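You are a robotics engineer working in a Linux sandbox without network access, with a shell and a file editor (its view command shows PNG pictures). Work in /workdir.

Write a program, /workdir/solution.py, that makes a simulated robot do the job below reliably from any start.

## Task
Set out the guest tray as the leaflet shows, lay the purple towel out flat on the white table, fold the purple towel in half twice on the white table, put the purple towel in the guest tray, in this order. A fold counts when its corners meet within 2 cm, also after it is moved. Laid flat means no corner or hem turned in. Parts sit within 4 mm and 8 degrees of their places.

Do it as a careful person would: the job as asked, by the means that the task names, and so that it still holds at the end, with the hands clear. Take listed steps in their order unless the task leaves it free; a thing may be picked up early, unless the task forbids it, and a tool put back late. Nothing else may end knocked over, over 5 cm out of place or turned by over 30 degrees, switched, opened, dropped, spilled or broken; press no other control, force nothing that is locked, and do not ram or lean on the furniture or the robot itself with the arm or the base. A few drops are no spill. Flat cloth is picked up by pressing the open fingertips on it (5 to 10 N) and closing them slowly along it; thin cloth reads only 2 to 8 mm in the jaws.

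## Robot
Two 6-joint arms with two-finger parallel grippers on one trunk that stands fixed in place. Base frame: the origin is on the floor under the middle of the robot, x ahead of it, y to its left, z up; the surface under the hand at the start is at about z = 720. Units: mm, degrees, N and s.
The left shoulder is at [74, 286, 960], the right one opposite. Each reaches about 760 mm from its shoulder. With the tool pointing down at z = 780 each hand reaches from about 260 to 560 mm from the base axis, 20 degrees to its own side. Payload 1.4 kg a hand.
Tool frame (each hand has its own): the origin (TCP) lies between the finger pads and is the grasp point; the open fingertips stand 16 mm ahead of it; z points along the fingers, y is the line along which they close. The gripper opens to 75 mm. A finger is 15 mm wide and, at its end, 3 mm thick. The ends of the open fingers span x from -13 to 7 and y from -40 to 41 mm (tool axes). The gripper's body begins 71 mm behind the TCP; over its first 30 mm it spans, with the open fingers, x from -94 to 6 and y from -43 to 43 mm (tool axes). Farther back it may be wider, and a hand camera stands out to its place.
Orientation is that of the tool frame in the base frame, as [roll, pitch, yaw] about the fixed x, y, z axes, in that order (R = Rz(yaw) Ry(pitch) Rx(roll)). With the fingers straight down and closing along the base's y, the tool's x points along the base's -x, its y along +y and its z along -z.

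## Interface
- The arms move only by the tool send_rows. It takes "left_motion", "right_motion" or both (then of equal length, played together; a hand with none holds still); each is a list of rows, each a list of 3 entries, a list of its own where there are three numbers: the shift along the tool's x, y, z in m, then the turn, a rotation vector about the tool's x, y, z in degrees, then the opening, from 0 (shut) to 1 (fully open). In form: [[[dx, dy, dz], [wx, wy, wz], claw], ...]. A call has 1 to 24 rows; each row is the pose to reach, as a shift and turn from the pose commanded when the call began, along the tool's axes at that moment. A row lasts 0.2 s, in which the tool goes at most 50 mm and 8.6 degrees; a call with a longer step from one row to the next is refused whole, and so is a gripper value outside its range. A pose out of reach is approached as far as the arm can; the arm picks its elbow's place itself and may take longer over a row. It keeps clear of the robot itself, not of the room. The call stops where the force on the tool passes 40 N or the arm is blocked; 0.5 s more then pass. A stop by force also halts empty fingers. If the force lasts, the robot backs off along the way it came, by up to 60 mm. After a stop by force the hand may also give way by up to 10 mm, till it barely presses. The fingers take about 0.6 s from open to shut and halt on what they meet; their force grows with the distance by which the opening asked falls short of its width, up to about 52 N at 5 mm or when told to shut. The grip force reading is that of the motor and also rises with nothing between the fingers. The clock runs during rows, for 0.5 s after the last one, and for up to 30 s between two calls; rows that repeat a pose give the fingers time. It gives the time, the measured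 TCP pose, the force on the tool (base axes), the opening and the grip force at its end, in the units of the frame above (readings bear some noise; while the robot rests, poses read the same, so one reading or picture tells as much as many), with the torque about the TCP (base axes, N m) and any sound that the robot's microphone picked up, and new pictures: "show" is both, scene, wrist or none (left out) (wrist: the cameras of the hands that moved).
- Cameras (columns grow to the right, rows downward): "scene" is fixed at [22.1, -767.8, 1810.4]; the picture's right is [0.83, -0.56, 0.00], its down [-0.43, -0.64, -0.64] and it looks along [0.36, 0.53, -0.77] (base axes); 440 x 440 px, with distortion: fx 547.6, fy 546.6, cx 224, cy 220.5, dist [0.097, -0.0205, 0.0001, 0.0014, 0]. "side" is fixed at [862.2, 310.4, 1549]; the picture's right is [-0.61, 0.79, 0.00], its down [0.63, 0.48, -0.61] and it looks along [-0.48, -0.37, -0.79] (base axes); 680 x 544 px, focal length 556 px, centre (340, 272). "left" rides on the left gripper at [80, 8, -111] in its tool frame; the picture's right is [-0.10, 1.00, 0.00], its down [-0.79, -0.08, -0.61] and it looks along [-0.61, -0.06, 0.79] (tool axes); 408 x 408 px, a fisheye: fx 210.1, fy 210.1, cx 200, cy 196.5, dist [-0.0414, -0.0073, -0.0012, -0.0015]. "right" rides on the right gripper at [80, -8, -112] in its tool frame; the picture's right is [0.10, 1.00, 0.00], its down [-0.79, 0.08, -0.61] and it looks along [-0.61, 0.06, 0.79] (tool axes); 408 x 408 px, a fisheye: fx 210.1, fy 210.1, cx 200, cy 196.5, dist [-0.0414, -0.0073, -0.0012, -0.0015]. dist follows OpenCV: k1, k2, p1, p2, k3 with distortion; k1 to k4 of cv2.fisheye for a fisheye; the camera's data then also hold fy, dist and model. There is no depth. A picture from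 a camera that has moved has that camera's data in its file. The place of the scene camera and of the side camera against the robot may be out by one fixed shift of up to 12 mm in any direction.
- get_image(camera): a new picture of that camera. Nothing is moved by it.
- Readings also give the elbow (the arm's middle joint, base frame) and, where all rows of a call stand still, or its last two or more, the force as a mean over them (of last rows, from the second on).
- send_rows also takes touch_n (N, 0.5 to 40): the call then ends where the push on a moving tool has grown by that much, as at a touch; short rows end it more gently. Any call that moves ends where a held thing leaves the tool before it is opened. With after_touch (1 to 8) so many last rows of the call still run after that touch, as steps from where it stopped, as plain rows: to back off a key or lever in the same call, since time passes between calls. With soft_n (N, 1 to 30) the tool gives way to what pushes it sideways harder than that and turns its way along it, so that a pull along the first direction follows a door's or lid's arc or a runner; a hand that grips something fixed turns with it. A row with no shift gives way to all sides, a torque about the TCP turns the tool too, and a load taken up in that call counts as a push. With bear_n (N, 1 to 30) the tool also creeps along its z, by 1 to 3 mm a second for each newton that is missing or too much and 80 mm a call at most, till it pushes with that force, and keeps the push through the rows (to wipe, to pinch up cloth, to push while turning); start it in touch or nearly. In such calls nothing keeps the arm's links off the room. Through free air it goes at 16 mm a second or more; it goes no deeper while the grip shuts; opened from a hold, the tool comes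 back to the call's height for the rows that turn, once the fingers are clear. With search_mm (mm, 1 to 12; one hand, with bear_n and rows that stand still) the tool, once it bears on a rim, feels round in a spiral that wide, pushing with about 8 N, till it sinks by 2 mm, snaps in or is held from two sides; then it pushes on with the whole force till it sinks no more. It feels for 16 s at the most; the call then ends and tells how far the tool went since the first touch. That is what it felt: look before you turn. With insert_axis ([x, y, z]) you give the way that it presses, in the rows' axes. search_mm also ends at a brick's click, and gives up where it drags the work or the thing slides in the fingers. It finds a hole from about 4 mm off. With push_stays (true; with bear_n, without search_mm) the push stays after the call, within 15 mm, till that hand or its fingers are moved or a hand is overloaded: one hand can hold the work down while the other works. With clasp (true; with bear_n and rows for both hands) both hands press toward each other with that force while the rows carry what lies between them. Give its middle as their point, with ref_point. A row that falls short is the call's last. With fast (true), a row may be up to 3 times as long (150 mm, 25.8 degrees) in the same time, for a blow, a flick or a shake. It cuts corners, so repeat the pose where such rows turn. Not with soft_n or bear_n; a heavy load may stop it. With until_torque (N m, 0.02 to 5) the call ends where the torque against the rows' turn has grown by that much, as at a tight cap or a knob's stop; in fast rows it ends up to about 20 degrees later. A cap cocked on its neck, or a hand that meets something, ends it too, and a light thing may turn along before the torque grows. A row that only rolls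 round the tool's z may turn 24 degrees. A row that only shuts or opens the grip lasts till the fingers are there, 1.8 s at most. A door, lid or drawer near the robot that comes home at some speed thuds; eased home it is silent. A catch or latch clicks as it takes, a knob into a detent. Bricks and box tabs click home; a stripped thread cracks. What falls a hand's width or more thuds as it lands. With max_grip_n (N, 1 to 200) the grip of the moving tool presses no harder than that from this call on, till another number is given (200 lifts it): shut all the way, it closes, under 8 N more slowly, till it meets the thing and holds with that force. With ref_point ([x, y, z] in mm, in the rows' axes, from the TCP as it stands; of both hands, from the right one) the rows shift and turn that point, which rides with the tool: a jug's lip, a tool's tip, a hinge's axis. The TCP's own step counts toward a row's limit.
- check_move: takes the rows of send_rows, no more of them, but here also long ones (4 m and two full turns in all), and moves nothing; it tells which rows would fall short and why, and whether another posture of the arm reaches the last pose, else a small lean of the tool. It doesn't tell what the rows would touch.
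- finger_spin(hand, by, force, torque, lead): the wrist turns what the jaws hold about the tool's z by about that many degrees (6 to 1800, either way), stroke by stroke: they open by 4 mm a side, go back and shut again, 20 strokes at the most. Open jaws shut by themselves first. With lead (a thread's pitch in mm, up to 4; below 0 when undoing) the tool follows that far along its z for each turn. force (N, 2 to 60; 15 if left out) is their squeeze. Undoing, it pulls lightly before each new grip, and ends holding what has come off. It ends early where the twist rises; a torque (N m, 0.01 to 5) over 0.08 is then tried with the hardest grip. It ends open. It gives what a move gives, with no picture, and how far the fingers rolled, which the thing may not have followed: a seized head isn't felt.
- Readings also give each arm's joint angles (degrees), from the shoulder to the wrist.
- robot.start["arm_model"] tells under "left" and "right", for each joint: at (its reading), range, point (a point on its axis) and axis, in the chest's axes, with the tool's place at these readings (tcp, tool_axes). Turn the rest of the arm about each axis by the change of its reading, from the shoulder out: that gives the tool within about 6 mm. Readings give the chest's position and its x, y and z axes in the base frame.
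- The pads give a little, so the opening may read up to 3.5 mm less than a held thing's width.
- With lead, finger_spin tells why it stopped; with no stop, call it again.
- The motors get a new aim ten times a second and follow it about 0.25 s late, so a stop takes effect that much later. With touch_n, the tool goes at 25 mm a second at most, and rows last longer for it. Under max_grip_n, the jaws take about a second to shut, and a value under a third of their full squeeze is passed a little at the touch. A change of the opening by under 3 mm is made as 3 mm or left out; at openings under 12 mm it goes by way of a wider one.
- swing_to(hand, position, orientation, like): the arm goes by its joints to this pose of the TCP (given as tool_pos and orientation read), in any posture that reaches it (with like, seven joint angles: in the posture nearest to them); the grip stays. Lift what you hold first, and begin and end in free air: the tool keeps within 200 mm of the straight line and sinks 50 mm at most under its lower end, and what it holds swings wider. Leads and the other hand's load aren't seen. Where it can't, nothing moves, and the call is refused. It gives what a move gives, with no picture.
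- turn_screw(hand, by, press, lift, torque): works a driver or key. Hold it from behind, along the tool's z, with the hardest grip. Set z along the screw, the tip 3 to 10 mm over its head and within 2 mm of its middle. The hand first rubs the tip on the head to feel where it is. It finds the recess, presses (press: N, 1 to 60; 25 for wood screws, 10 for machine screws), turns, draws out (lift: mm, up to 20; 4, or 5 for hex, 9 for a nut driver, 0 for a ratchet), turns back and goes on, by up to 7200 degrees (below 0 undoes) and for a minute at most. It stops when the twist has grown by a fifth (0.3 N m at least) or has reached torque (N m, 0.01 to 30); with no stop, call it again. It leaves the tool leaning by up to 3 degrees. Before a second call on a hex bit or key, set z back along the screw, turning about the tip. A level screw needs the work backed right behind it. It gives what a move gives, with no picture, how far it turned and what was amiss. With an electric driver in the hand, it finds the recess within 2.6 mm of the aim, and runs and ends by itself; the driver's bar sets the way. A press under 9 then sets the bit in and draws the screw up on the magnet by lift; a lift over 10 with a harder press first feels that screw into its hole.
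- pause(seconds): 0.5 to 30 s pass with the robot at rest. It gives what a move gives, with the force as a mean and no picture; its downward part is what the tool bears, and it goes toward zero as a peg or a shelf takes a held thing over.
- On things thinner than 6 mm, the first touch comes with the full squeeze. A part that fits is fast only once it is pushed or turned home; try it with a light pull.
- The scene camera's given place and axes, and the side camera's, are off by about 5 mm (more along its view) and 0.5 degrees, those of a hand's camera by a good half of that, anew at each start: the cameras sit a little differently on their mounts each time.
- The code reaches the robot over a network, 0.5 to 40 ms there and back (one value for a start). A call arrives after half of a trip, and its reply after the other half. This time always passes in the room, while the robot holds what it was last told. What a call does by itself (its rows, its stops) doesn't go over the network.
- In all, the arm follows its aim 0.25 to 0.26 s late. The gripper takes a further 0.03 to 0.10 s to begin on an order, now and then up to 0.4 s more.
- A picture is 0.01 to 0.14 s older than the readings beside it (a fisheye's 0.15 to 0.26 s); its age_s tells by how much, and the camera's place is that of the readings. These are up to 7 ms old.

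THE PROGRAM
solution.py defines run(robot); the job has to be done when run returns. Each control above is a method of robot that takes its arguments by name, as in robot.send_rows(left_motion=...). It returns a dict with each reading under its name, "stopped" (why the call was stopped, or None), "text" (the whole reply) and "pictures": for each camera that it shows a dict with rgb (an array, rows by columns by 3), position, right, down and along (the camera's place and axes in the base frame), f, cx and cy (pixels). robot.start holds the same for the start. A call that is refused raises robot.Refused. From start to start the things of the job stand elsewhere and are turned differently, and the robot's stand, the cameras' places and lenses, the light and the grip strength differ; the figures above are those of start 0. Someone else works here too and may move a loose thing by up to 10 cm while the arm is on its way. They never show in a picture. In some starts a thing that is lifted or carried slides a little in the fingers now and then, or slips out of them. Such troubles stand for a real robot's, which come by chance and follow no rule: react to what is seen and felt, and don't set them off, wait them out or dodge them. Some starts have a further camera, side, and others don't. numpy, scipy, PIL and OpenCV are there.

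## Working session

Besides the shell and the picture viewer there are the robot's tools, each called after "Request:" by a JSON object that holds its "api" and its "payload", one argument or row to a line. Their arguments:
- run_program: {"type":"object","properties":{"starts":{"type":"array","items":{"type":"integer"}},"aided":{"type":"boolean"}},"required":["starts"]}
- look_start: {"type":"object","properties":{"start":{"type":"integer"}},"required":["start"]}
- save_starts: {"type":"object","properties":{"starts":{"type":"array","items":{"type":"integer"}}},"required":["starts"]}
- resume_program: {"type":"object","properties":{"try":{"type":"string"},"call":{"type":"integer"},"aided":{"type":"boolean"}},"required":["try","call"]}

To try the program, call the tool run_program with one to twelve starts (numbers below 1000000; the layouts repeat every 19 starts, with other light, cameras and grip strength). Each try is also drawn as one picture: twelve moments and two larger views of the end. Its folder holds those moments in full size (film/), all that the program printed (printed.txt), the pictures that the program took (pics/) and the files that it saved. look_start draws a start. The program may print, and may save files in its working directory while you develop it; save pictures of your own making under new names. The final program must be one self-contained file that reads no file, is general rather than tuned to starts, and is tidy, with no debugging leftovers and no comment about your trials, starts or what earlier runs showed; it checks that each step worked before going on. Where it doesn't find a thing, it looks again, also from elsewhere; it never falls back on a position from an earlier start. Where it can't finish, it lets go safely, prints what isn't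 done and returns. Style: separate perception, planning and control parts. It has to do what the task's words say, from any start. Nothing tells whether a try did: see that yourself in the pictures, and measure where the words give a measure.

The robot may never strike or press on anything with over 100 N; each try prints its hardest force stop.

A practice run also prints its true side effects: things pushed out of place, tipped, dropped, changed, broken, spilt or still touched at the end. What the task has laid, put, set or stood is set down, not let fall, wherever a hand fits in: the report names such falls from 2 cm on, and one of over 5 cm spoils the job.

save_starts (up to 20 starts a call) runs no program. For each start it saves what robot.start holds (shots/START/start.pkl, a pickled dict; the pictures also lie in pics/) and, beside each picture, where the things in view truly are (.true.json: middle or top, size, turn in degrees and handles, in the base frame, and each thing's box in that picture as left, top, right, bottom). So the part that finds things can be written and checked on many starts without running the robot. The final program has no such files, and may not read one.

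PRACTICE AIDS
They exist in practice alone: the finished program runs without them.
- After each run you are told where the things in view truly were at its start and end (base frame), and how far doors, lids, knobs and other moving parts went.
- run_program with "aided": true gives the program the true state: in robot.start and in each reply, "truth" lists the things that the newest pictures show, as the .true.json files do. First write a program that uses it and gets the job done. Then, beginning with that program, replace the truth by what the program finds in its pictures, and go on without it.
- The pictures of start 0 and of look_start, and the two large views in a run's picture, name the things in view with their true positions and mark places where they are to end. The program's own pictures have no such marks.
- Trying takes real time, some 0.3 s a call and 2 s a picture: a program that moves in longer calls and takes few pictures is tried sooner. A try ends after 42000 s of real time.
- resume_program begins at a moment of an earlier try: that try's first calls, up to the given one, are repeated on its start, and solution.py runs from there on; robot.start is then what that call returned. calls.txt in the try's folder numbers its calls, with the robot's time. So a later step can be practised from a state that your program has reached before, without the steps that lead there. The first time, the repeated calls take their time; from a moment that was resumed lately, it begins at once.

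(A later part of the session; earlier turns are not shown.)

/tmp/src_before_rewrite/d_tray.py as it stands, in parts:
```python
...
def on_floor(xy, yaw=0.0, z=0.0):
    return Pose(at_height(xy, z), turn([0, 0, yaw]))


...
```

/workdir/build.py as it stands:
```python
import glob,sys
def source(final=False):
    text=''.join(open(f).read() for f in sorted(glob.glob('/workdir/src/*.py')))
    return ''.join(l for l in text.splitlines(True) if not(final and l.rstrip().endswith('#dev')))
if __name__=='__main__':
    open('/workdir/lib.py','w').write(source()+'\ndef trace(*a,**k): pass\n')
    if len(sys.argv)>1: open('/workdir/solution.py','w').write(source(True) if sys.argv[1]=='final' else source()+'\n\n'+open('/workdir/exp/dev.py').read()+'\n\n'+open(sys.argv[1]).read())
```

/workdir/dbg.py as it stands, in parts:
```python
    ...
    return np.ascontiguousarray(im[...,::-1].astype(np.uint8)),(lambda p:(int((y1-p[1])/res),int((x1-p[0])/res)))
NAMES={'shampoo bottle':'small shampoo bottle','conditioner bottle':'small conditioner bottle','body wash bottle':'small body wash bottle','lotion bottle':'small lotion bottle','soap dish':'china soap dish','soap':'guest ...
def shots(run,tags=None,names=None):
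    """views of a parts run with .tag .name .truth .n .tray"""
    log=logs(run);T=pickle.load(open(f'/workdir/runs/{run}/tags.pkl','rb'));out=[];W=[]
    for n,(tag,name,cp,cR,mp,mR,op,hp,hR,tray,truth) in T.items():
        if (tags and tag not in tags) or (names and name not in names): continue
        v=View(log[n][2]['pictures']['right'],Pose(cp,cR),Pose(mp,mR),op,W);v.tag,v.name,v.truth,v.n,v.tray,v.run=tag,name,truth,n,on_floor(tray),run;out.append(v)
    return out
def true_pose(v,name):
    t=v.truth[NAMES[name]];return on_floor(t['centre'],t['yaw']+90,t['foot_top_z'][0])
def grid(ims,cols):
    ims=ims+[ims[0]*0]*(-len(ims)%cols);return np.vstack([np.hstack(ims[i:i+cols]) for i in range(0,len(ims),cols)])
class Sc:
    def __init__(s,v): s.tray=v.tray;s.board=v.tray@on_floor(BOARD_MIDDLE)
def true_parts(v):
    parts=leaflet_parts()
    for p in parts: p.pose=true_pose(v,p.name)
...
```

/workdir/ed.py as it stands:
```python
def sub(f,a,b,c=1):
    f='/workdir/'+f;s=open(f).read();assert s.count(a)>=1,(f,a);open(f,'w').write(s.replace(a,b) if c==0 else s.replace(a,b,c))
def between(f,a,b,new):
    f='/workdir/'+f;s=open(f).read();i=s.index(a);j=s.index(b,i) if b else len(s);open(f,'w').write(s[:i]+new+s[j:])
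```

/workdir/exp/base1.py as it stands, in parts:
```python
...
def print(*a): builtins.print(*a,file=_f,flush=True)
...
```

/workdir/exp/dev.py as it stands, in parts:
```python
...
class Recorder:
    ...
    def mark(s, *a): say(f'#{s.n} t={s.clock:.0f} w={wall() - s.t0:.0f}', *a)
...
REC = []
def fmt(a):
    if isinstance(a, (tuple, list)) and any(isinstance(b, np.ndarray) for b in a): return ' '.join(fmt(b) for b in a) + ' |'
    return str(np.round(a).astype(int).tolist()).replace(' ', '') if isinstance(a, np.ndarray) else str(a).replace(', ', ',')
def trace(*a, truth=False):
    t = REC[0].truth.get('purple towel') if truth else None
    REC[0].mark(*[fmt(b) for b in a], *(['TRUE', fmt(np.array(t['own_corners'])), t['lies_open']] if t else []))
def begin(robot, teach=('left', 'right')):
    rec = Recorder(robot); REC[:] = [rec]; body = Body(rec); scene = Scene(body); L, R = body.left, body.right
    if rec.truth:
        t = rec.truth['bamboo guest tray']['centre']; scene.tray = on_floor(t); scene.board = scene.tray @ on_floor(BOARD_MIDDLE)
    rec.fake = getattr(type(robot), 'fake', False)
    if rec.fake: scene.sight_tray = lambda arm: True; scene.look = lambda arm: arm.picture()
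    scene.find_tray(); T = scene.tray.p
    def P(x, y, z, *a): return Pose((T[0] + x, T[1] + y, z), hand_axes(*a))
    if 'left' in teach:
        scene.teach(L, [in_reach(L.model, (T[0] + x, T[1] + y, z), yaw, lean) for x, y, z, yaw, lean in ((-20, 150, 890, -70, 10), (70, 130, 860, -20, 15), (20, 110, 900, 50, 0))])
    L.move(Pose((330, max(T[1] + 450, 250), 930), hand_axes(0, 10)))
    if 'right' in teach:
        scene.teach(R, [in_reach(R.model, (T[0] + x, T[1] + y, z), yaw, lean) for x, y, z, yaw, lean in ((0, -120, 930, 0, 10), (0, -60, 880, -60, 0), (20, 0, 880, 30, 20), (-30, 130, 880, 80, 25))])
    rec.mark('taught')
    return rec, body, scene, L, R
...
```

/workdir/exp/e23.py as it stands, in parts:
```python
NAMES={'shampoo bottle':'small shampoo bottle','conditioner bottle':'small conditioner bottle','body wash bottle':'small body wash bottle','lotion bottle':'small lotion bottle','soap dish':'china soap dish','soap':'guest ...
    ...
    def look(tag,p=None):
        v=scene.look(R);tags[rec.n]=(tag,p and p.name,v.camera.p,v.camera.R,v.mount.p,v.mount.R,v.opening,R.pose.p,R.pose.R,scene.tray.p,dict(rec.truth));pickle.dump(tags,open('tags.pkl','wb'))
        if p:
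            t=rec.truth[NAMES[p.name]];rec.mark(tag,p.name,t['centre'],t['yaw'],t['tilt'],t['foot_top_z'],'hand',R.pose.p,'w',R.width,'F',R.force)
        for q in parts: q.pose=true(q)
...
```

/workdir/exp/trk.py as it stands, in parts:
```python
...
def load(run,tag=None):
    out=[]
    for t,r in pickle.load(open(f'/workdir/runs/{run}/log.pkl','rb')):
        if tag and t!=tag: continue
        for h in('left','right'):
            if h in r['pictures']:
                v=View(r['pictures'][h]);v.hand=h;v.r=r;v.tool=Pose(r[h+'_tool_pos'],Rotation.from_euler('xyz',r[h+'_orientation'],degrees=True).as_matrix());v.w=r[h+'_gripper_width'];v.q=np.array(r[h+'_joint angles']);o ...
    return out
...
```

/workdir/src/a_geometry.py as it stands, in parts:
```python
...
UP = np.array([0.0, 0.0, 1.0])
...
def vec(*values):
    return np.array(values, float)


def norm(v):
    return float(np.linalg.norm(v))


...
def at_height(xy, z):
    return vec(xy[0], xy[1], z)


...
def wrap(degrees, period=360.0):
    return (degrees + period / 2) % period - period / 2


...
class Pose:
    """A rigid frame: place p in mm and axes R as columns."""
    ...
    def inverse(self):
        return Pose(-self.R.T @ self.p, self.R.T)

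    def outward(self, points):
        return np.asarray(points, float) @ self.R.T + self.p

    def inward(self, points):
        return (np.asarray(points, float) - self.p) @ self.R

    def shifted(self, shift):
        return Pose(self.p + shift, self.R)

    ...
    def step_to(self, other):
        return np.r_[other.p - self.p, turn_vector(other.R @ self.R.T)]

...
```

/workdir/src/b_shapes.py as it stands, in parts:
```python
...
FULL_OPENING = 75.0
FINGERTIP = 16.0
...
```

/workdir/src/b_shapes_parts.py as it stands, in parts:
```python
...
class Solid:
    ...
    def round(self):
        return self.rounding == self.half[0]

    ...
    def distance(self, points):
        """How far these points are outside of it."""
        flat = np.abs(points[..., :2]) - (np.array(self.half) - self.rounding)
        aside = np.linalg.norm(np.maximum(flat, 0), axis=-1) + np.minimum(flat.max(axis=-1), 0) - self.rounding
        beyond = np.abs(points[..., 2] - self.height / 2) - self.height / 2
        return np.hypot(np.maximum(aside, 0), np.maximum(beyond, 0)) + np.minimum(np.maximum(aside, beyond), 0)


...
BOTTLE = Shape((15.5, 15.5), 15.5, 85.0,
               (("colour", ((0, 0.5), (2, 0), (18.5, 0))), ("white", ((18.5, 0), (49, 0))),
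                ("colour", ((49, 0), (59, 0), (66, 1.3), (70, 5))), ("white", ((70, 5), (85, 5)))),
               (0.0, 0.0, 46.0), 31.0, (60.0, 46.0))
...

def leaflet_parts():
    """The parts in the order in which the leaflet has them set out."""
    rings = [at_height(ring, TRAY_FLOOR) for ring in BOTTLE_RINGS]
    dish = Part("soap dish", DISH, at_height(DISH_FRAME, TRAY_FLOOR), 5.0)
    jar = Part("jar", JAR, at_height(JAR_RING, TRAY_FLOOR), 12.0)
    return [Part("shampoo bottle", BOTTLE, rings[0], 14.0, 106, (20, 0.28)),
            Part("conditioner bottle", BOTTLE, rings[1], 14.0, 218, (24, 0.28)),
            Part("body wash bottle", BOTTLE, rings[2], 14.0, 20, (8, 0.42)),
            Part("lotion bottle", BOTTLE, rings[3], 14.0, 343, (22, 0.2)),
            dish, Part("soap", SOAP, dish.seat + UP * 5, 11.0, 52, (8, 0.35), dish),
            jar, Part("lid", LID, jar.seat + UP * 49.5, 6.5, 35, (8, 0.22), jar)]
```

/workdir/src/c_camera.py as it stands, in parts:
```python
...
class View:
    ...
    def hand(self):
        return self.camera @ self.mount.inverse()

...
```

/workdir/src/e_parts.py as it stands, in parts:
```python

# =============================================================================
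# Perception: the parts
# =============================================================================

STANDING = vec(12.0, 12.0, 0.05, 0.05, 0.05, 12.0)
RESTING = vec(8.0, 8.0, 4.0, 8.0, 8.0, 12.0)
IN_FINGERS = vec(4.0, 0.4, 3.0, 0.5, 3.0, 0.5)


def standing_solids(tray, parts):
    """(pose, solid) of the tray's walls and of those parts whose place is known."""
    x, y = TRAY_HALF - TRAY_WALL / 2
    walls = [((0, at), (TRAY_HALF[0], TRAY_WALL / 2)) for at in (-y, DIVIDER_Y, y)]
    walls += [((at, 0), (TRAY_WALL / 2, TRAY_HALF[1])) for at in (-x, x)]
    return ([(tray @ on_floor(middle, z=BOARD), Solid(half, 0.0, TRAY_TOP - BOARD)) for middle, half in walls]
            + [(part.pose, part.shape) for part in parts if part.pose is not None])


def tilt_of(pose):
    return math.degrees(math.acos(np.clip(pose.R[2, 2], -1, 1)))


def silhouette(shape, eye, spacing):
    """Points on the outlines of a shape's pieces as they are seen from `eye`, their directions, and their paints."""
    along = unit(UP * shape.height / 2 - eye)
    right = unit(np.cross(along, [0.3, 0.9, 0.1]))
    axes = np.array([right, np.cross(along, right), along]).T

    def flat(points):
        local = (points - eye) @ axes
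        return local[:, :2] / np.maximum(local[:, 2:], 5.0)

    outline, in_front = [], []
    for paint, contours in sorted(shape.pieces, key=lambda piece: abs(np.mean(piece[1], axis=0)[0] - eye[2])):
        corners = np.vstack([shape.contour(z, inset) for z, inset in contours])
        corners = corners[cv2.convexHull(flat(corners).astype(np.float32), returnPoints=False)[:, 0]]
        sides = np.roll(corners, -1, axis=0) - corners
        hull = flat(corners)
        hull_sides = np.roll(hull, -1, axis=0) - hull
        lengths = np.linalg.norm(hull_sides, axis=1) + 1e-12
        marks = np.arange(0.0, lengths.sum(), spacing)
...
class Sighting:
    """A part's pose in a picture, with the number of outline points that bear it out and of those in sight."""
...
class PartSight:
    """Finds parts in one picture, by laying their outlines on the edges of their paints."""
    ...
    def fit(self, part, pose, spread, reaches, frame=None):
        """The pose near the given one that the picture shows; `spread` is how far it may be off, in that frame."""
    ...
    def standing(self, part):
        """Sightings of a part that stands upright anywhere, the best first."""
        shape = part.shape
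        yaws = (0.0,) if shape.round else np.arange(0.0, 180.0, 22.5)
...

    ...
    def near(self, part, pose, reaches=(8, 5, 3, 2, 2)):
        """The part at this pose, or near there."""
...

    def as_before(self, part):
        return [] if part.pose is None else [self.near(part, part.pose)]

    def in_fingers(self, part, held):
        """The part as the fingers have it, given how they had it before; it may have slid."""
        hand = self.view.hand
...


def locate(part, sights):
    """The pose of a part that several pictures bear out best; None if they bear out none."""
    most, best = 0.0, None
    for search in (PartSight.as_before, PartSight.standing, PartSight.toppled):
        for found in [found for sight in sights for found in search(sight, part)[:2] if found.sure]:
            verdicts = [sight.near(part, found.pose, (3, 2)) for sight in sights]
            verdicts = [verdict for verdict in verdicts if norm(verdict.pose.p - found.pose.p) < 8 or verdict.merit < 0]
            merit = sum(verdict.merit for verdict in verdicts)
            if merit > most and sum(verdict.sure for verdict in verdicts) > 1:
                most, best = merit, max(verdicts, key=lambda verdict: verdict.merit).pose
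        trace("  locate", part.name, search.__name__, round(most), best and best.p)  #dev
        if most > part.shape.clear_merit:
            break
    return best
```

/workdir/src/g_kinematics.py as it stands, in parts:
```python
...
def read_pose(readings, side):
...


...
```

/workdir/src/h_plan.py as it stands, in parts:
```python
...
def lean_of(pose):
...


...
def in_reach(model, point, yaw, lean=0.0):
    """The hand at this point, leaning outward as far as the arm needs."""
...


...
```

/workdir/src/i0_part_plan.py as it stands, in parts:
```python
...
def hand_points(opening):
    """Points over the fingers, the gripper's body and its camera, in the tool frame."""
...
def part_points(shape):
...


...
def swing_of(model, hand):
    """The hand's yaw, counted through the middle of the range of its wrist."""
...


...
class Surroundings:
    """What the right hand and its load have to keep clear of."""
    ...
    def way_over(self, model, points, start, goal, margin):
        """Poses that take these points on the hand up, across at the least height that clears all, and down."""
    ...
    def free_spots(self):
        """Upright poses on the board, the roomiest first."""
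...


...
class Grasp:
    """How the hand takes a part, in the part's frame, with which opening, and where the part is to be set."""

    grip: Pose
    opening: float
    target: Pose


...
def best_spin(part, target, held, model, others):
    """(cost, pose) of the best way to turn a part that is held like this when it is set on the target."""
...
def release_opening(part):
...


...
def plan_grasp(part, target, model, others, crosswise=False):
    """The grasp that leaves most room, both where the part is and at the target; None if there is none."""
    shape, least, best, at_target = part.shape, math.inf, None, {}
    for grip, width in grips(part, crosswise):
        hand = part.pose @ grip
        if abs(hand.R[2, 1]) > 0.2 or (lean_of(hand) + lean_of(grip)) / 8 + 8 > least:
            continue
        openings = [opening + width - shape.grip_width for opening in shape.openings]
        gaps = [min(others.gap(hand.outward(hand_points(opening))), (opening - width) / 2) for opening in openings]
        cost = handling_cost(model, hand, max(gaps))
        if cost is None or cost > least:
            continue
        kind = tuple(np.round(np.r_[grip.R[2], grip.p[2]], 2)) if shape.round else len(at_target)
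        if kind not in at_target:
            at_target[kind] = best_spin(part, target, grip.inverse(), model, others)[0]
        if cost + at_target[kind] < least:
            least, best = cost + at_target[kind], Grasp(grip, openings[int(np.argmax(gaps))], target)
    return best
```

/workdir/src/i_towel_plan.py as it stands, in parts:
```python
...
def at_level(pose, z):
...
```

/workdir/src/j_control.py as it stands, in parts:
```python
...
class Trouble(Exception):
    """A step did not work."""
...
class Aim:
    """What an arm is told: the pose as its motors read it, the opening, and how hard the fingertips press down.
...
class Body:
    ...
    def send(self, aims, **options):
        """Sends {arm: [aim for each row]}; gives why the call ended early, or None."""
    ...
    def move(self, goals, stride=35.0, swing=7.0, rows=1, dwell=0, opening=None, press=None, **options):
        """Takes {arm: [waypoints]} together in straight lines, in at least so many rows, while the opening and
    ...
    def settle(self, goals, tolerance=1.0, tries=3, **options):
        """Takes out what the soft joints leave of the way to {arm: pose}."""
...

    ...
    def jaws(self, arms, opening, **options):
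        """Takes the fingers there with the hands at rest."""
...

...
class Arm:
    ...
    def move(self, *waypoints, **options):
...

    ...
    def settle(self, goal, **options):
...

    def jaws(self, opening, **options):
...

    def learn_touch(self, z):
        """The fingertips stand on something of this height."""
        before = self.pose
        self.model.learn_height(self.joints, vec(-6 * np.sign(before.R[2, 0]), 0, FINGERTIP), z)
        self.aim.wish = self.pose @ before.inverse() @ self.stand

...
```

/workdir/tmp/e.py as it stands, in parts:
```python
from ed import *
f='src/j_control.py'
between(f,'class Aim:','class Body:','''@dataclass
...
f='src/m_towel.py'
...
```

View /workdir/tmp/a.png

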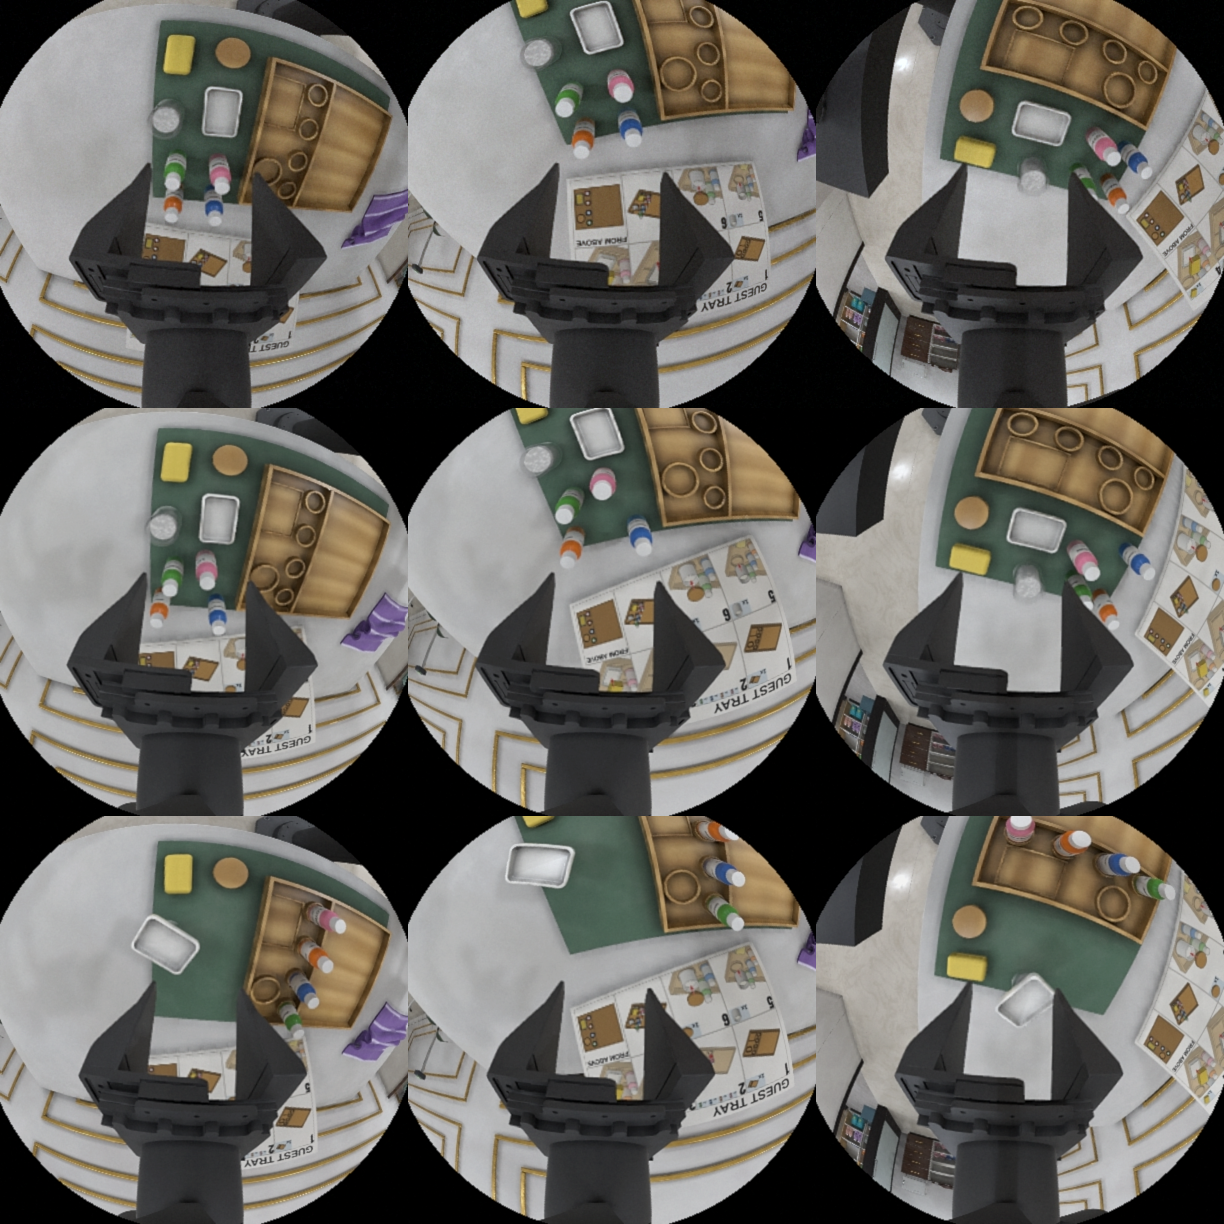

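```bash
cd /workdir; python - <<'E'
from ed import *
between('src/e_parts.py','def locate(part, sights):',None,'''def locate(part, sights):
    """The pose of a part that several pictures together bear out best; None if they bear out none."""
    most, best = 12.0, None
    for search in (PartSight.as_before, PartSight.standing, PartSight.toppled):
        for found in [found for sight in sights for found in search(sight, part)[:2] if found.sure and sight.vacant(part, found.pose)]:
            verdicts = [sight.near(part, found.pose, (3, 2)) for sight in sights]
            merit = sum(verdict.merit for verdict in verdicts)
            if merit > most:
                most, best = merit, max(verdicts, key=lambda verdict: verdict.merit).pose
        trace("  locate", part.name, search.__name__, round(most), best and best.p)  #dev
        if best is not None and (most > 24 or part.shape is not BOTTLE):
            break
    return best
''')
sub('src/e_parts.py','''    def as_before(self, part):''','''    def vacant(self, part, pose):
        """Whether no other part is known to be there."""
        middle = pose.outward(UP * part.shape.height / 2)
        return all(other.shape.distance(other.pose.inward(middle)) > 6 for other in others_of(part, self.parts) if other.pose)

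    def as_before(self, part):''')
sub('src/b_shapes_parts.py','''def leaflet_parts():''','''def others_of(part, parts):
    """All but this part, the one that it is set on, and the one that is set on it."""
    return [other for other in parts if part not in (other, other.base) and other is not part.base]


def leaflet_parts():''')
open('src/l_parts.py','w').write('''

# =============================================================================
# The job: setting out the tray
# =============================================================================

GRIP_FORCE = 20.0
SLIDE_MARGIN = 25.0
SPARE_MOVES = 10
# Hand poses from which to look: x and y from the board's middle, z and yaw.
OVER_BOARD = ((10, -180, 955, 0), (0, -170, 945, -80), (20, -40, 945, 0), (90, -150, 940, -20), (0, -290, 955, -30),
              (10, 120, 945, 30), (-40, -60, 930, -70))
OVER_SEATS = ((20, -20, 935, 0), (20, -50, 925, -70), (70, -10, 925, 20)) + OVER_BOARD


class TrayWork:
    """The right hand sets the parts on their seats in the leaflet's order.

    `placed` are the parts that were seen to sit there, `load` is the one in the fingers, and `held` its pose there.
    """

    def __init__(self, body, scene):
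        self.scene, self.arm = scene, body.right
        self.parts, self.placed = leaflet_parts(), []
        self.load = self.held = None

    def set_out(self):
        self.survey(OVER_BOARD)
        for _ in range(len(self.parts) + SPARE_MOVES):
            try:
                self.move_part(next(part for part in self.parts if part not in self.placed))
                if len(self.placed) == len(self.parts):
                    self.survey(OVER_SEATS)
            except Trouble as trouble:
                print(f"Trying again: {trouble}.")
                trace("TROUBLE", trouble)  #dev
                self.let_go()
                self.survey(OVER_BOARD)
            if len(self.placed) == len(self.parts):
                return
        raise Trouble("these aren't in their places: " + ", ".join(part.name for part in self.parts if part not in self.placed))

    # Looking

    def sight(self):
        sight = PartSight(self.scene.look(self.arm), self.scene, self.parts)
        for part in self.placed:
            part.pose = self.seat_of(part)
        return sight

    def seat_of(self, part):
        return self.scene.tray @ Pose(part.seat)

    def on_seat(self, part, pose, tolerance):
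        off = self.seat_of(part).inverse() @ pose
        trace("  seat", part.name, off.p * 10, round(tilt_of(off)), round(wrap(off.yaw, 180)))  #dev
        return norm(off.p) < tolerance and tilt_of(off) < 2 * tolerance and (part.shape.round or abs(wrap(off.yaw, 180)) < 6)

    def survey(self, viewpoints):
        """Finds all parts anew, from as many viewpoints as that takes."""
        missing, sights = sorted(self.parts, key=lambda part: part.hue is None), []
        for x, y, z, yaw in viewpoints:
            self.travel(in_reach(self.arm.model, self.scene.board.outward((x, y, z)), yaw), opening=0)
            sights.append(self.sight())
            for part in list(missing) if len(sights) > 1 else ():
                pose = locate(part, sights[-3:])
                if pose is not None:
                    missing.remove(part)
                    part.pose = pose
                    if part in self.placed and not self.on_seat(part, pose, 9.0):
                        self.placed.remove(part)
            if not missing:
                return
        if any(part not in self.placed for part in missing):
            raise Trouble("these aren't found: " + ", ".join(part.name for part in missing))

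    def watch(self, wanted):
        """Keeps up with the loose parts; tells how far the wanted one is from where it was thought to be."""
        sight, before = self.sight(), wanted.pose
        for part in [part for part in self.parts if part not in self.placed]:
            seen = sight.near(part, part.pose)
            if not seen.sure and seen.in_sight > 60:
                trace("  lost", part.name, seen.agreeing, seen.in_sight)  #dev
                seen = next((found for found in sight.standing(part) if sight.vacant(part, found.pose)), seen)
            if seen.sure:
                part.pose = seen.pose
            elif part is wanted:
                raise Trouble(f"the {part.name} isn't where it was")
        trace("  watch", wanted.name, (wanted.pose.p - before.p) * 10, part=wanted)  #dev
        return norm(before.step_to(wanted.pose) * vec(1, 1, 1, 0.5, 0.5, 0.5))

    def see_load(self):
        seen = self.sight()
        found = seen.in_fingers(self.load, self.held)
        if found.sure:
            self.held = seen.view.hand.inverse() @ found.pose
        self.load.pose = seen.view.hand @ self.held
        trace("  load", found.agreeing, found.in_sight, self.held.p * 10, part=self.load)  #dev

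    # Moving

    def go(self, *waypoints, **options):
        ended = self.arm.move(*waypoints, **options)
        if ended:
            raise Trouble(f"a move of the right hand ended early ({ended})")

    def travel(self, goal, opening=None):
        """Goes there over all that is in the way."""
        arm = self.arm
        points = hand_points(max(arm.width, opening or 0))
        if self.load:
            points = np.vstack([points, self.held.outward(part_points(self.load.shape))])
        around = Surroundings(self.scene, [part for part in self.parts if part is not self.load])
        self.go(*around.way_over(arm.model, points, arm.pose, goal, SLIDE_MARGIN), opening=opening, stride=30, dwell=2)

    def lower(self, goal, touch):
        """Goes down slowly till the hand is there or touches; tells whether it touched."""
        return bool(self.arm.move(goal, touch_n=touch))

    # Handling a part

    def around(self, part):
        return Surroundings(self.scene, others_of(part, self.parts))

    def plan(self, part):
        """The grasp that takes the part to its seat, or else to a free spot where it can be taken better."""
        around = self.around(part)
        grasp = plan_grasp(part, self.seat_of(part), self.arm.model, around)
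        for spot in around.free_spots()[:6:2]:
            grasp = grasp or plan_grasp(part, spot, self.arm.model, around, crosswise=True)
        if grasp is None:
            raise Trouble(f"the fingers have no room at the {part.name}")
        trace("plan", part.name, "hand", round(swing_of(self.arm.model, part.pose @ grasp.grip)), round(lean_of(part.pose @ grasp.grip)), grasp.opening, "to", grasp.target.p)  #dev
        return grasp

    def move_part(self, part):
        grasp = self.approach(part)
        self.take(part, grasp)
        to_seat = norm(grasp.target.p - self.seat_of(part).p) < 20
        self.set_down(grasp.target, part.depth if to_seat else 0.0)
        self.release()
        if to_seat:
            self.check_seat(part)

    def approach(self, part):
        """Brings the open fingers just over the part, wherever it is by then."""
        arm = self.arm
        for _ in range(4):
            grasp = self.plan(part)
            top = part.pose.outward(part_points(part.shape))[:, 2].max()
            self.travel(at_level(part.pose @ grasp.grip, max(top + 45, 835)), opening=grasp.opening)
            if self.watch(part) > 8:
                continue
            self.go(at_level(part.pose @ grasp.grip, top + FINGERTIP + 8), stride=20, dwell=2)
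            if self.watch(part) < 6:
                return grasp
        raise Trouble(f"the {part.name} doesn't stay in one place")

    def take(self, part, grasp):
        arm, goal = self.arm, part.pose @ grasp.grip
        arm.settle(at_level(goal, arm.pose.p[2]), tries=2)
        if self.lower(goal, 7.0) and arm.pose.p[2] > goal.p[2] + 4:
            raise Trouble(f"the fingers met something at the {part.name}")
        arm.settle(goal, tries=2)
        arm.jaws(0, max_grip_n=GRIP_FORCE)
        if not -3.5 < arm.width - grasp.width < 2.5:
            raise Trouble(f"the {part.name} isn't in the fingers")
        self.load, self.held = part, Pose(-goal.inward(arm.pose.p) * vec(1, 0, 1)) @ grasp.grip.inverse()
        trace("shut", arm.width, goal.inward(arm.pose.p) * 10, part=part)  #dev
        self.go(arm.pose.shifted(UP * 25), stride=10)

    def over(self, target, height):
        """The hand's pose that has the load upright so high over the target."""
        spin = wrap((self.load.pose.yaw - target.yaw), 360.0)
        spin = spin if self.load.shape.round else 180.0 * round(spin / 180)
        return (target @ on_floor((0, 0), spin, height)) @ self.held.inverse()

    def set_down(self, target, depth):
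        """Takes the load there and lowers it; where it meets the rim of its seat, it feels for the way in."""
        arm, part = self.arm, self.load
        pose = best_spin(part, target, self.held, arm.model, self.around(part))[1] or target
        self.travel((pose @ self.held.inverse()).shifted(UP * (depth + SLIDE_MARGIN)))
        for _ in range(4):
            self.see_load()
            self.go(self.over(target, depth + 5), stride=12, dwell=2)
            self.see_load()
            arm.settle(self.over(target, depth + 5).shifted(arm.pose.p - (part.pose @ self.held.inverse()).p), tries=2)
            self.lower(self.over(target, -6.0), 5.0)
            trace("down", (arm.pose @ self.held).p[2] - target.p[2], part=part)  #dev
            if depth and (arm.pose @ self.held).p[2] > target.p[2] + 2:
                arm.feel_in(6.0, 4.0)
                trace("felt", (arm.pose @ self.held).p[2] - target.p[2], part=part)  #dev
            self.see_load()
            if (arm.pose @ self.held).p[2] < target.p[2] + max(3.0, depth / 2):
                return
            self.go(arm.pose.shifted(UP * 15), dwell=2)
        raise Trouble(f"the {part.name} doesn't go into its place")

    def release(self):
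        arm, part = self.arm, self.load
        opening = release_opening(part)
        part.pose, self.load = arm.pose @ self.held, None
        arm.jaws(opening)
        trace("open", arm.width, part=part)  #dev
        self.go(arm.pose.shifted(UP * 45), stride=12, dwell=2)

    def check_seat(self, part):
        seen = self.sight().fit(part, part.pose, RESTING, (8, 5, 3, 2, 2))
        if seen.sure:
            part.pose = seen.pose
        trace("check", seen.agreeing, seen.in_sight, part=part)  #dev
        if not self.on_seat(part, part.pose, 4.5):
            raise Trouble(f"the {part.name} doesn't sit in its place")
        self.placed.append(part)

    def let_go(self):
        """Sets down on the board what is still in the fingers, and takes the hand up."""
        arm = self.arm
        if self.load and arm.width > self.load.shape.grip_width / 2:
            self.set_down(self.around(self.load).free_spots()[0], 0.0)
            self.release()
        self.load = None
        arm.jaws(min(arm.width + 12, FULL_OPENING))
        arm.move(at_level(arm.pose, max(arm.pose.p[2], 860)), stride=15)
''')
sub('src/i0_part_plan.py','''    grip: Pose
    opening: float
''','''    grip: Pose
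    width: float
    opening: float
''')
sub('src/i0_part_plan.py','Grasp(grip, openings','Grasp(grip, width, openings')
sub('src/i0_part_plan.py',"in the part's frame, with which opening,","in the part's frame, how wide it is there, with which opening,")
sub('src/j_control.py','''    def learn_touch(self, z):''','''    def feel_in(self, force, reach):
        """Bears down on a rim and feels round for the way in."""
        self.body.send({self: [self.aim] * 2}, bear_n=force, search_mm=reach, insert_axis=(-self.pose.R[2]).tolist())
        self.aim = Aim(read_pose(self.body.readings, self.side), self.aim.opening)
        trace("  feel", self.body.readings["text"].split("\\nclock")[0][:300])  #dev

    def learn_touch(self, z):''')
between('exp/dev.py','def trace(','def begin(','''NAMES={'shampoo bottle':'small shampoo bottle','conditioner bottle':'small conditioner bottle','body wash bottle':'small body wash bottle','lotion bottle':'small lotion bottle','soap dish':'china soap dish','soap':'guest soap','jar':'cotton pad jar','lid':'wooden jar lid'}
def trace(*a, truth=False, part=None):
    t = REC[0].truth.get('purple towel') if truth else None; more = ['TRUE', fmt(np.array(t['own_corners'])), t['lies_open']] if t else []
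    if part is not None and NAMES[part.name] in REC[0].truth:
        q = REC[0].truth[NAMES[part.name]]; T = REC[0].truth['bamboo guest tray']['centre']; c = at_height(q['centre'], q['foot_top_z'][0])
        more = ['| err', fmt(part.pose.outward(UP * part.shape.height / 2) - q['centre']), 'seat', fmt(c - at_height(T, 0) - part.seat), 'tilt', q['tilt']]
    REC[0].mark(*[fmt(round(b, 1) if isinstance(b, float) else b) for b in a], *more)
def keep_tags(rec, scene):
    tags = {}; look = scene.look
    def tagged(arm):
        v = look(arm); import sys; f = sys._getframe(2); w = f.f_locals.get('self'); p = f.f_locals.get('wanted') or f.f_locals.get('part') or getattr(w, 'load', None)
        if arm.side == 'right':
            tags[rec.n] = (f.f_code.co_name, p and p.name, v.camera.p, v.camera.R, v.mount.p, v.mount.R, v.opening, arm.pose.p, arm.pose.R, scene.tray.p, dict(rec.truth)); pickle.dump(tags, open('tags.pkl', 'wb'))
        return v
    scene.look = tagged
''')
open('exp/e24.py','w').write('''def fake_parts(rec,w,scene):
    def true(p):
        t=rec.truth[NAMES[p.name]];return on_floor(t['centre'],t['yaw']+90,t['foot_top_z'][0])
    for p in w.parts: p.pose=true(p)
    globals()['locate']=lambda p,s:p.pose
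    PartSight.fit=lambda s,p,pose,*a:Sighting(pose,100,100,.5)
    R=w.arm;jaws=R.jaws;take=w.take
    def t(p,g):
        def j(o,**k): jaws(g.width);R.width=g.width
        R.jaws=j;take(p,g);R.jaws=jaws
    w.take=t
def experiment(robot):
    rec,body,scene,L,R=begin(robot,('right',))
    w=TrayWork(body,scene)
    if rec.fake: fake_parts(rec,w,scene)
    else: keep_tags(rec,scene)
    w.set_out();rec.mark('DONE')
''')
E
python build.py exp/e24.py; (time python dry.py 0 3) 2>&1 | grep -v "locate\|watch\|load\|seat" | cut -c1-200 | head -120
```

```text
===== 0
#5 t=13 w=0 taught
#9 t=21 w=2 plan shampoo bottle hand 7 0 60.0 to [501,-174,734]
Trying again: the shampoo bottle doesn't sit in its place.
#29 t=42 w=2 TROUBLE the shampoo bottle doesn't sit in its place
#35 t=53 w=4 plan shampoo bottle hand 89 0 46.0 to [501,-174,734]
Trying again: the shampoo bottle doesn't sit in its place.
#55 t=77 w=5 TROUBLE the shampoo bottle doesn't sit in its place
#61 t=88 w=6 plan shampoo bottle hand 90 0 46.0 to [501,-174,734]
Trying again: the shampoo bottle doesn't sit in its place.
#83 t=115 w=7 TROUBLE the shampoo bottle doesn't sit in its place
#89 t=126 w=8 plan shampoo bottle hand 90 0 46.0 to [501,-174,734]
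Trying again: the shampoo bottle doesn't sit in its place.
#111 t=153 w=9 TROUBLE the shampoo bottle doesn't sit in its place
#117 t=163 w=11 plan shampoo bottle hand 90 0 46.0 to [501,-174,734]
Trying again: the shampoo bottle doesn't sit in its place.
#139 t=190 w=11 TROUBLE the shampoo bottle doesn't sit in its place
#145 t=201 w=13 plan shampoo bottle hand 90 0 46.0 to [501,-174,734]
Trying again: the shampoo bottle doesn't sit in its place.
#167 t=228 w=14 TROUBLE the shampoo bottle doesn't sit in its place
#173 t=238 w=15 plan shampoo bottle hand 90 0 46.0 to [501,-174,734]
Trying again: the shampoo bottle doesn't sit in its place.
#195 t=265 w=16 TROUBLE the shampoo bottle doesn't sit in its place
#201 t=276 w=18 plan shampoo bottle hand 90 0 46.0 to [501,-174,734]
Trying again: the shampoo bottle doesn't sit in its place.
#223 t=303 w=18 TROUBLE the shampoo bottle doesn't sit in its place
#229 t=314 w=20 plan shampoo bottle hand 90 0 46.0 to [501,-174,734]
Trying again: the shampoo bottle doesn't sit in its place.
#251 t=340 w=20 TROUBLE the shampoo bottle doesn't sit in its place
#257 t=351 w=22 plan shampoo bottle hand 90 0 46.0 to [501,-174,734]
Trying again: the shampoo bottle doesn't sit in its place.
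#279 t=378 w=23 TROUBLE the shampoo bottle doesn't sit in its place
#285 t=389 w=24 plan shampoo bottle hand 90 0 46.0 to [501,-174,734]
Trying again: the shampoo bottle doesn't sit in its place.
#307 t=416 w=25 TROUBLE the shampoo bottle doesn't sit in its place
#313 t=426 w=27 plan shampoo bottle hand 90 0 46.0 to [501,-174,734]
Trying again: the shampoo bottle doesn't sit in its place.
#335 t=453 w=27 TROUBLE the shampoo bottle doesn't sit in its place
#341 t=464 w=29 plan shampoo bottle hand 90 0 46.0 to [501,-174,734]
Trying again: the shampoo bottle doesn't sit in its place.
#363 t=491 w=30 TROUBLE the shampoo bottle doesn't sit in its place
#369 t=501 w=31 plan shampoo bottle hand 90 0 46.0 to [501,-174,734]
Trying again: the shampoo bottle doesn't sit in its place.
#391 t=528 w=32 TROUBLE the shampoo bottle doesn't sit in its place
#397 t=539 w=33 plan shampoo bottle hand 90 0 46.0 to [501,-174,734]
Trying again: the shampoo bottle doesn't sit in its place.
#419 t=566 w=34 TROUBLE the shampoo bottle doesn't sit in its place
#425 t=577 w=36 plan shampoo bottle hand 90 0 46.0 to [501,-174,734]
Trying again: the shampoo bottle doesn't sit in its place.
#447 t=604 w=36 TROUBLE the shampoo bottle doesn't sit in its place
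#453 t=614 w=38 plan shampoo bottle hand 90 0 46.0 to [501,-174,734]
Trying again: the shampoo bottle doesn't sit in its place.
#475 t=641 w=39 TROUBLE the shampoo bottle doesn't sit in its place
#481 t=652 w=40 plan shampoo bottle hand 90 0 46.0 to [501,-174,734]
Trying again: the shampoo bottle doesn't sit in its place.
#503 t=679 w=41 TROUBLE the shampoo bottle doesn't sit in its place
CRASH line 2185, in run line 2205, in experiment line 1704, in set_out conditioner bottle, body wash bottle, lotion bottle, soap dish, soap, jar, lid 
failed, see out.txt
===== 3
   LIMIT 2 right [-53.  -2.  98.  80.  90. -53.] [ 182. -519. 1014.]
#5 t=14 w=0 taught
#9 t=22 w=1 plan shampoo bottle hand -83 0 60.0 to [451,-324,734]
Trying again: the shampoo bottle doesn't sit in its place.
#29 t=42 w=2 TROUBLE the shampoo bottle doesn't sit in its place
#35 t=51 w=3 plan shampoo bottle hand -90 0 46.0 to [451,-324,734]
Trying again: the shampoo bottle doesn't sit in its place.
#57 t=72 w=4 TROUBLE the shampoo bottle doesn't sit in its place
#63 t=81 w=5 plan shampoo bottle hand -90 0 46.0 to [451,-324,734]
Trying again: the shampoo bottle doesn't sit in its place.
#83 t=100 w=6 TROUBLE the shampoo bottle doesn't sit in its place
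#89 t=109 w=7 plan shampoo bottle hand -90 0 46.0 to [451,-324,734]
Trying again: the shampoo bottle doesn't sit in its place.
#109 t=129 w=7 TROUBLE the shampoo bottle doesn't sit in its place
#115 t=137 w=9 plan shampoo bottle hand -90 0 46.0 to [451,-324,734]
Trying again: the shampoo bottle doesn't sit in its place.
#135 t=157 w=9 TROUBLE the shampoo bottle doesn't sit in its place
#141 t=166 w=11 plan shampoo bottle hand -90 0 46.0 to [451,-324,734]
Trying again: the shampoo bottle doesn't sit in its place.
#161 t=185 w=11 TROUBLE the shampoo bottle doesn't sit in its place
#167 t=194 w=13 plan shampoo bottle hand -90 0 46.0 to [451,-324,734]
Trying again: the shampoo bottle doesn't sit in its place.
#187 t=213 w=13 TROUBLE the shampoo bottle doesn't sit in its place
#193 t=222 w=14 plan shampoo bottle hand -90 0 46.0 to [451,-324,734]
Trying again: the shampoo bottle doesn't sit in its place.
#213 t=241 w=15 TROUBLE the shampoo bottle doesn't sit in its place
#219 t=250 w=16 plan shampoo bottle hand -90 0 46.0 to [451,-324,734]
Trying again: the shampoo bottle doesn't sit in its place.
#239 t=269 w=17 TROUBLE the shampoo bottle doesn't sit in its place
#245 t=278 w=18 plan shampoo bottle hand -90 0 46.0 to [451,-324,734]
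Trying again: the shampoo bottle doesn't sit in its place.
#265 t=298 w=19 TROUBLE the shampoo bottle doesn't sit in its place
#271 t=306 w=20 plan shampoo bottle hand -90 0 46.0 to [451,-324,734]
Trying again: the shampoo bottle doesn't sit in its place.
#291 t=326 w=21 TROUBLE the shampoo bottle doesn't sit in its place
#297 t=335 w=22 plan shampoo bottle hand -90 0 46.0 to [451,-324,734]
Trying again: the shampoo bottle doesn't sit in its place.
#317 t=354 w=23 TROUBLE the shampoo bottle doesn't sit in its place
#323 t=363 w=24 plan shampoo bottle hand -90 0 46.0 to [451,-324,734]
Trying again: the shampoo bottle doesn't sit in its place.
#343 t=382 w=24 TROUBLE the shampoo bottle doesn't sit in its place
#349 t=391 w=26 plan shampoo bottle hand -90 0 46.0 to [451,-324,734]
Trying again: the shampoo bottle doesn't sit in its place.
#369 t=410 w=26 TROUBLE the shampoo bottle doesn't sit in its place
#375 t=419 w=28 plan shampoo bottle hand -90 0 46.0 to [451,-324,734]
Trying again: the shampoo bottle doesn't sit in its place.
#395 t=439 w=28 TROUBLE the shampoo bottle doesn't sit in its place
#401 t=447 w=30 plan shampoo bottle hand -90 0 46.0 to [451,-324,734]
Trying again: the shampoo bottle doesn't sit in its place.
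#421 t=467 w=30 TROUBLE the shampoo bottle doesn't sit in its place
#427 t=476 w=32 plan shampoo bottle hand -90 0 46.0 to [451,-324,734]
Trying again: the shampoo bottle doesn't sit in its place.
#447 t=495 w=32 TROUBLE the shampoo bottle doesn't sit in its place
#453 t=504 w=34 plan shampoo bottle hand -90 0 46.0 to [451,-324,734]
Trying again: the shampoo bottle doesn't sit in its place.
#473 t=523 w=34 TROUBLE the shampoo bottle doesn't sit in its place
CRASH line 2185, in run line 2205, in experiment line 1704, in set_out conditioner bottle, body wash bottle, lotion bottle, soap dish, soap, jar, lid 
failed, see out.txt

real	1m16.192s
user	1m14.232s
```

```bash
cd /workdir; python - <<'E'
from ed import *
sub('exp/e24.py','    R=w.arm;jaws','    w.on_seat=lambda *a:True;low=w.lower;w.lower=lambda g,t:low(g.shifted(UP*6*(t==5)),t)\n    R=w.arm;jaws')
E
cat > dsum.sh <<'E'
grep -a "=====\|plan\|LIMIT\|CRASH\|TROUBLE\|DONE" $1 | sed -E 's/^#[0-9]+ t=[0-9]+ w=[0-9]+ plan (....)[a-z ]* hand (-?[0-9]+) ([0-9]+) ([0-9]+)\.[0-9] to \[.*,([0-9]+)\]/\1 \2,\3,\4,\5/' | cut -c1-120 | tr '\n' '|' | sed 's/=====/\n/g' | cut -c1-420
E
python build.py exp/e24.py; python dry.py 0 1 2 3 4 5 6 7 8 > tmp/a.txt 2>&1 & python dry.py 9 10 11 12 13 14 15 16 17 18 > tmp/b.txt 2>&1; wait; sh dsum.sh tmp/a.txt; sh dsum.sh tmp/b.txt
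```

```text
 0|sham 7,0,60,734|cond 36,8,60,734|body -112,0,60,734|loti -7,0,60,734|soap -88,0,26,734|soap -92,0,75,739|#132 t=144 w=10 plan jar hand -15 0 72.0 to [469,-226,734]|#154 t=165 w=12 plan lid hand -58 0 72.0 to [469,-226,784]|#180 t=193 w=13 DONE|
 1|sham -105,0,60,734|cond 87,0,60,734|body -7,8,60,734|loti -64,0,60,734|soap -88,0,26,734|soap -92,0,75,739|#129 t=145 w=10 plan jar hand -15 0 72.0 to [419,-226,734]|#151 t=166 w=12 plan lid hand -88 0 72.0 to [419,-226,784]|#177 t=194 w=13 DONE|
 2|sham 7,0,60,734|cond 71,0,60,734|body -22,8,60,734|loti -7,0,60,734|soap -88,0,26,734|soap -92,0,75,739|#133 t=144 w=10 plan jar hand -23 0 72.0 to [419,-276,734]|#155 t=165 w=11 plan lid hand -88 0 72.0 to [419,-276,784]|#181 t=193 w=12 DONE|
 3|   LIMIT 2 right [-53.  -2.  98.  80.  90. -53.] [ 182. -519. 1014.]|sham -83,0,60,734|cond 3,0,60,734|body 73,0,60,734|   LIMIT 78 right [-25.  56.  43.  80.  90. -98.] [ 495. -547.  890.]|loti -22,0,60,734|soap -88,0,26,734|soap -2,8,50,728|soap -90,0,75,739|#161 t=174 w=10 plan jar hand -45 0 72.0 to [419,-376,734]|#183 t=194 w=12 plan lid hand -88 0 72.0 to [419,-376,784]|#209 t=222 w=13 DONE|
 4|sham -94,0,46,734|cond 77,0,60,734|body -22,8,60,734|loti -7,0,60,734|soap -88,0,26,734|soap -92,0,75,739|#134 t=146 w=10 plan jar hand -30 0 72.0 to [419,-276,734]|#156 t=167 w=12 plan lid hand -88 0 72.0 to [419,-276,784]|#182 t=194 w=12 DONE|
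 5|sham -136,0,60,734|cond 36,8,60,734|body -112,0,60,734|loti -22,0,60,734|soap -88,0,26,734|soap -92,0,75,739|#132 t=148 w=10 plan jar hand -30 0 72.0 to [419,-326,734]|#154 t=169 w=12 plan lid hand -88 0 72.0 to [419,-326,784]|#180 t=196 w=13 DONE|
 6|sham -91,0,46,734|cond 36,8,60,734|body -67,0,60,734|loti -7,0,60,734|soap -88,0,26,734|soap -92,0,75,739|#127 t=139 w=10 plan jar hand -37 0 72.0 to [419,-276,734]|#149 t=160 w=11 plan lid hand -88 0 72.0 to [419,-276,784]|#175 t=187 w=12 DONE|
 7|sham 22,0,60,734|cond 36,8,60,734|body -67,0,60,734|loti 8,0,60,734|soap 92,0,26,734|soap -92,0,75,739|#132 t=145 w=10 plan jar hand -15 0 72.0 to [419,-176,734]|#154 t=167 w=11 plan lid hand 92 0 72.0 to [419,-176,784]|#180 t=201 w=13 DONE|
 8|sham -128,0,60,734|cond 36,8,60,734|body -67,0,60,734|loti -7,0,60,734|soap -88,0,26,734|soap -94,8,69,739|#129 t=142 w=10 plan jar hand -30 0 72.0 to [419,-276,734]|#151 t=163 w=11 plan lid hand -88 0 72.0 to [419,-276,784]|#177 t=191 w=12 DONE|

 9|sham 7,24,60,734|cond -9,24,60,734|body -7,24,60,734|loti 8,8,60,734|soap 92,0,26,734|soap -78,24,69,739|#139 t=158 w=14 plan jar hand -15 0 72.0 to [519,-176,734]|#161 t=181 w=16 plan lid hand 2 0 72.0 to [519,-176,784]|#187 t=212 w=17 DONE|
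 10|sham -108,0,60,734|cond 36,8,60,734|body -112,0,60,734|loti -22,0,60,734|soap -88,0,26,734|soap -92,0,75,739|#132 t=146 w=10 plan jar hand -30 0 72.0 to [419,-326,734]|#154 t=167 w=12 plan lid hand -88 0 72.0 to [419,-326,784]|#180 t=195 w=13 DONE|
 11|sham -30,0,60,734|cond -9,8,60,734|body -78,0,60,734|loti -7,0,60,734|soap -88,0,26,734|soap -92,0,75,739|#133 t=144 w=9 plan jar hand -30 0 72.0 to [419,-276,734]|#155 t=165 w=11 plan lid hand -88 0 72.0 to [419,-276,784]|#181 t=193 w=12 DONE|
 12|sham -84,0,60,734|cond 69,0,60,734|body -67,0,60,734|loti -7,0,60,734|soap -88,0,26,734|soap -92,0,75,739|#131 t=144 w=10 plan jar hand -30 0 72.0 to [419,-276,734]|#153 t=165 w=11 plan lid hand -88 0 72.0 to [419,-276,784]|#179 t=192 w=12 DONE|
 13|sham -23,0,60,734|cond -9,8,60,734|body -7,8,60,734|loti -7,0,60,734|soap -88,0,26,734|soap -92,0,75,739|#135 t=147 w=10 plan jar hand -30 0 72.0 to [419,-276,734]|#157 t=168 w=12 plan lid hand -88 0 72.0 to [419,-276,784]|#183 t=195 w=12 DONE|
 14|sham -38,0,46,734|cond -97,0,60,734|body -89,0,60,734|loti -7,0,60,734|soap -88,0,26,734|soap -99,0,75,739|#126 t=145 w=10 plan jar hand -30 0 72.0 to [419,-276,734]|#148 t=166 w=12 plan lid hand -88 0 72.0 to [419,-276,784]|#174 t=193 w=13 DONE|
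 15|sham -38,8,60,734|cond 90,0,60,734|body -27,16,60,734|loti -21,0,60,734|soap -88,0,26,734|soap -92,0,75,739|#129 t=139 w=10 plan jar hand -30 0 72.0 to [469,-326,734]|#151 t=160 w=12 plan lid hand -58 0 72.0 to [469,-326,784]|#177 t=187 w=13 DONE|
 16|sham 7,0,60,734|cond 86,0,60,734|body -7,8,60,734|loti 8,0,60,734|soap 92,0,26,734|soap -92,0,75,739|#134 t=150 w=10 plan jar hand -15 0 72.0 to [419,-176,734]|#156 t=172 w=11 plan lid hand 92 0 72.0 to [419,-176,784]|#182 t=207 w=13 DONE|
 17|   LIMIT 2 right [-4.  6. 91. 81. 90. -4.] [ 321. -320. 1012.]|sham -128,0,60,734|cond 36,8,60,734|body -27,0,60,734|loti -22,0,60,734|soap -88,0,26,734|soap -11,8,75,739|#127 t=142 w=10 plan jar hand -30 0 72.0 to [419,-326,734]|#149 t=163 w=11 plan lid hand -88 0 72.0 to [419,-326,784]|#175 t=191 w=12 DONE|
 18|sham -15,0,60,734|cond 6,8,60,734|body 2,8,60,734|loti 8,0,60,734|soap 92,0,26,734|soap -6,16,75,739|#138 t=156 w=10 plan jar hand -15 0 72.0 to [419,-176,734]|#160 t=177 w=11 plan lid hand 92 0 72.0 to [419,-176,784]|#186 t=212 w=12 DONE|
```

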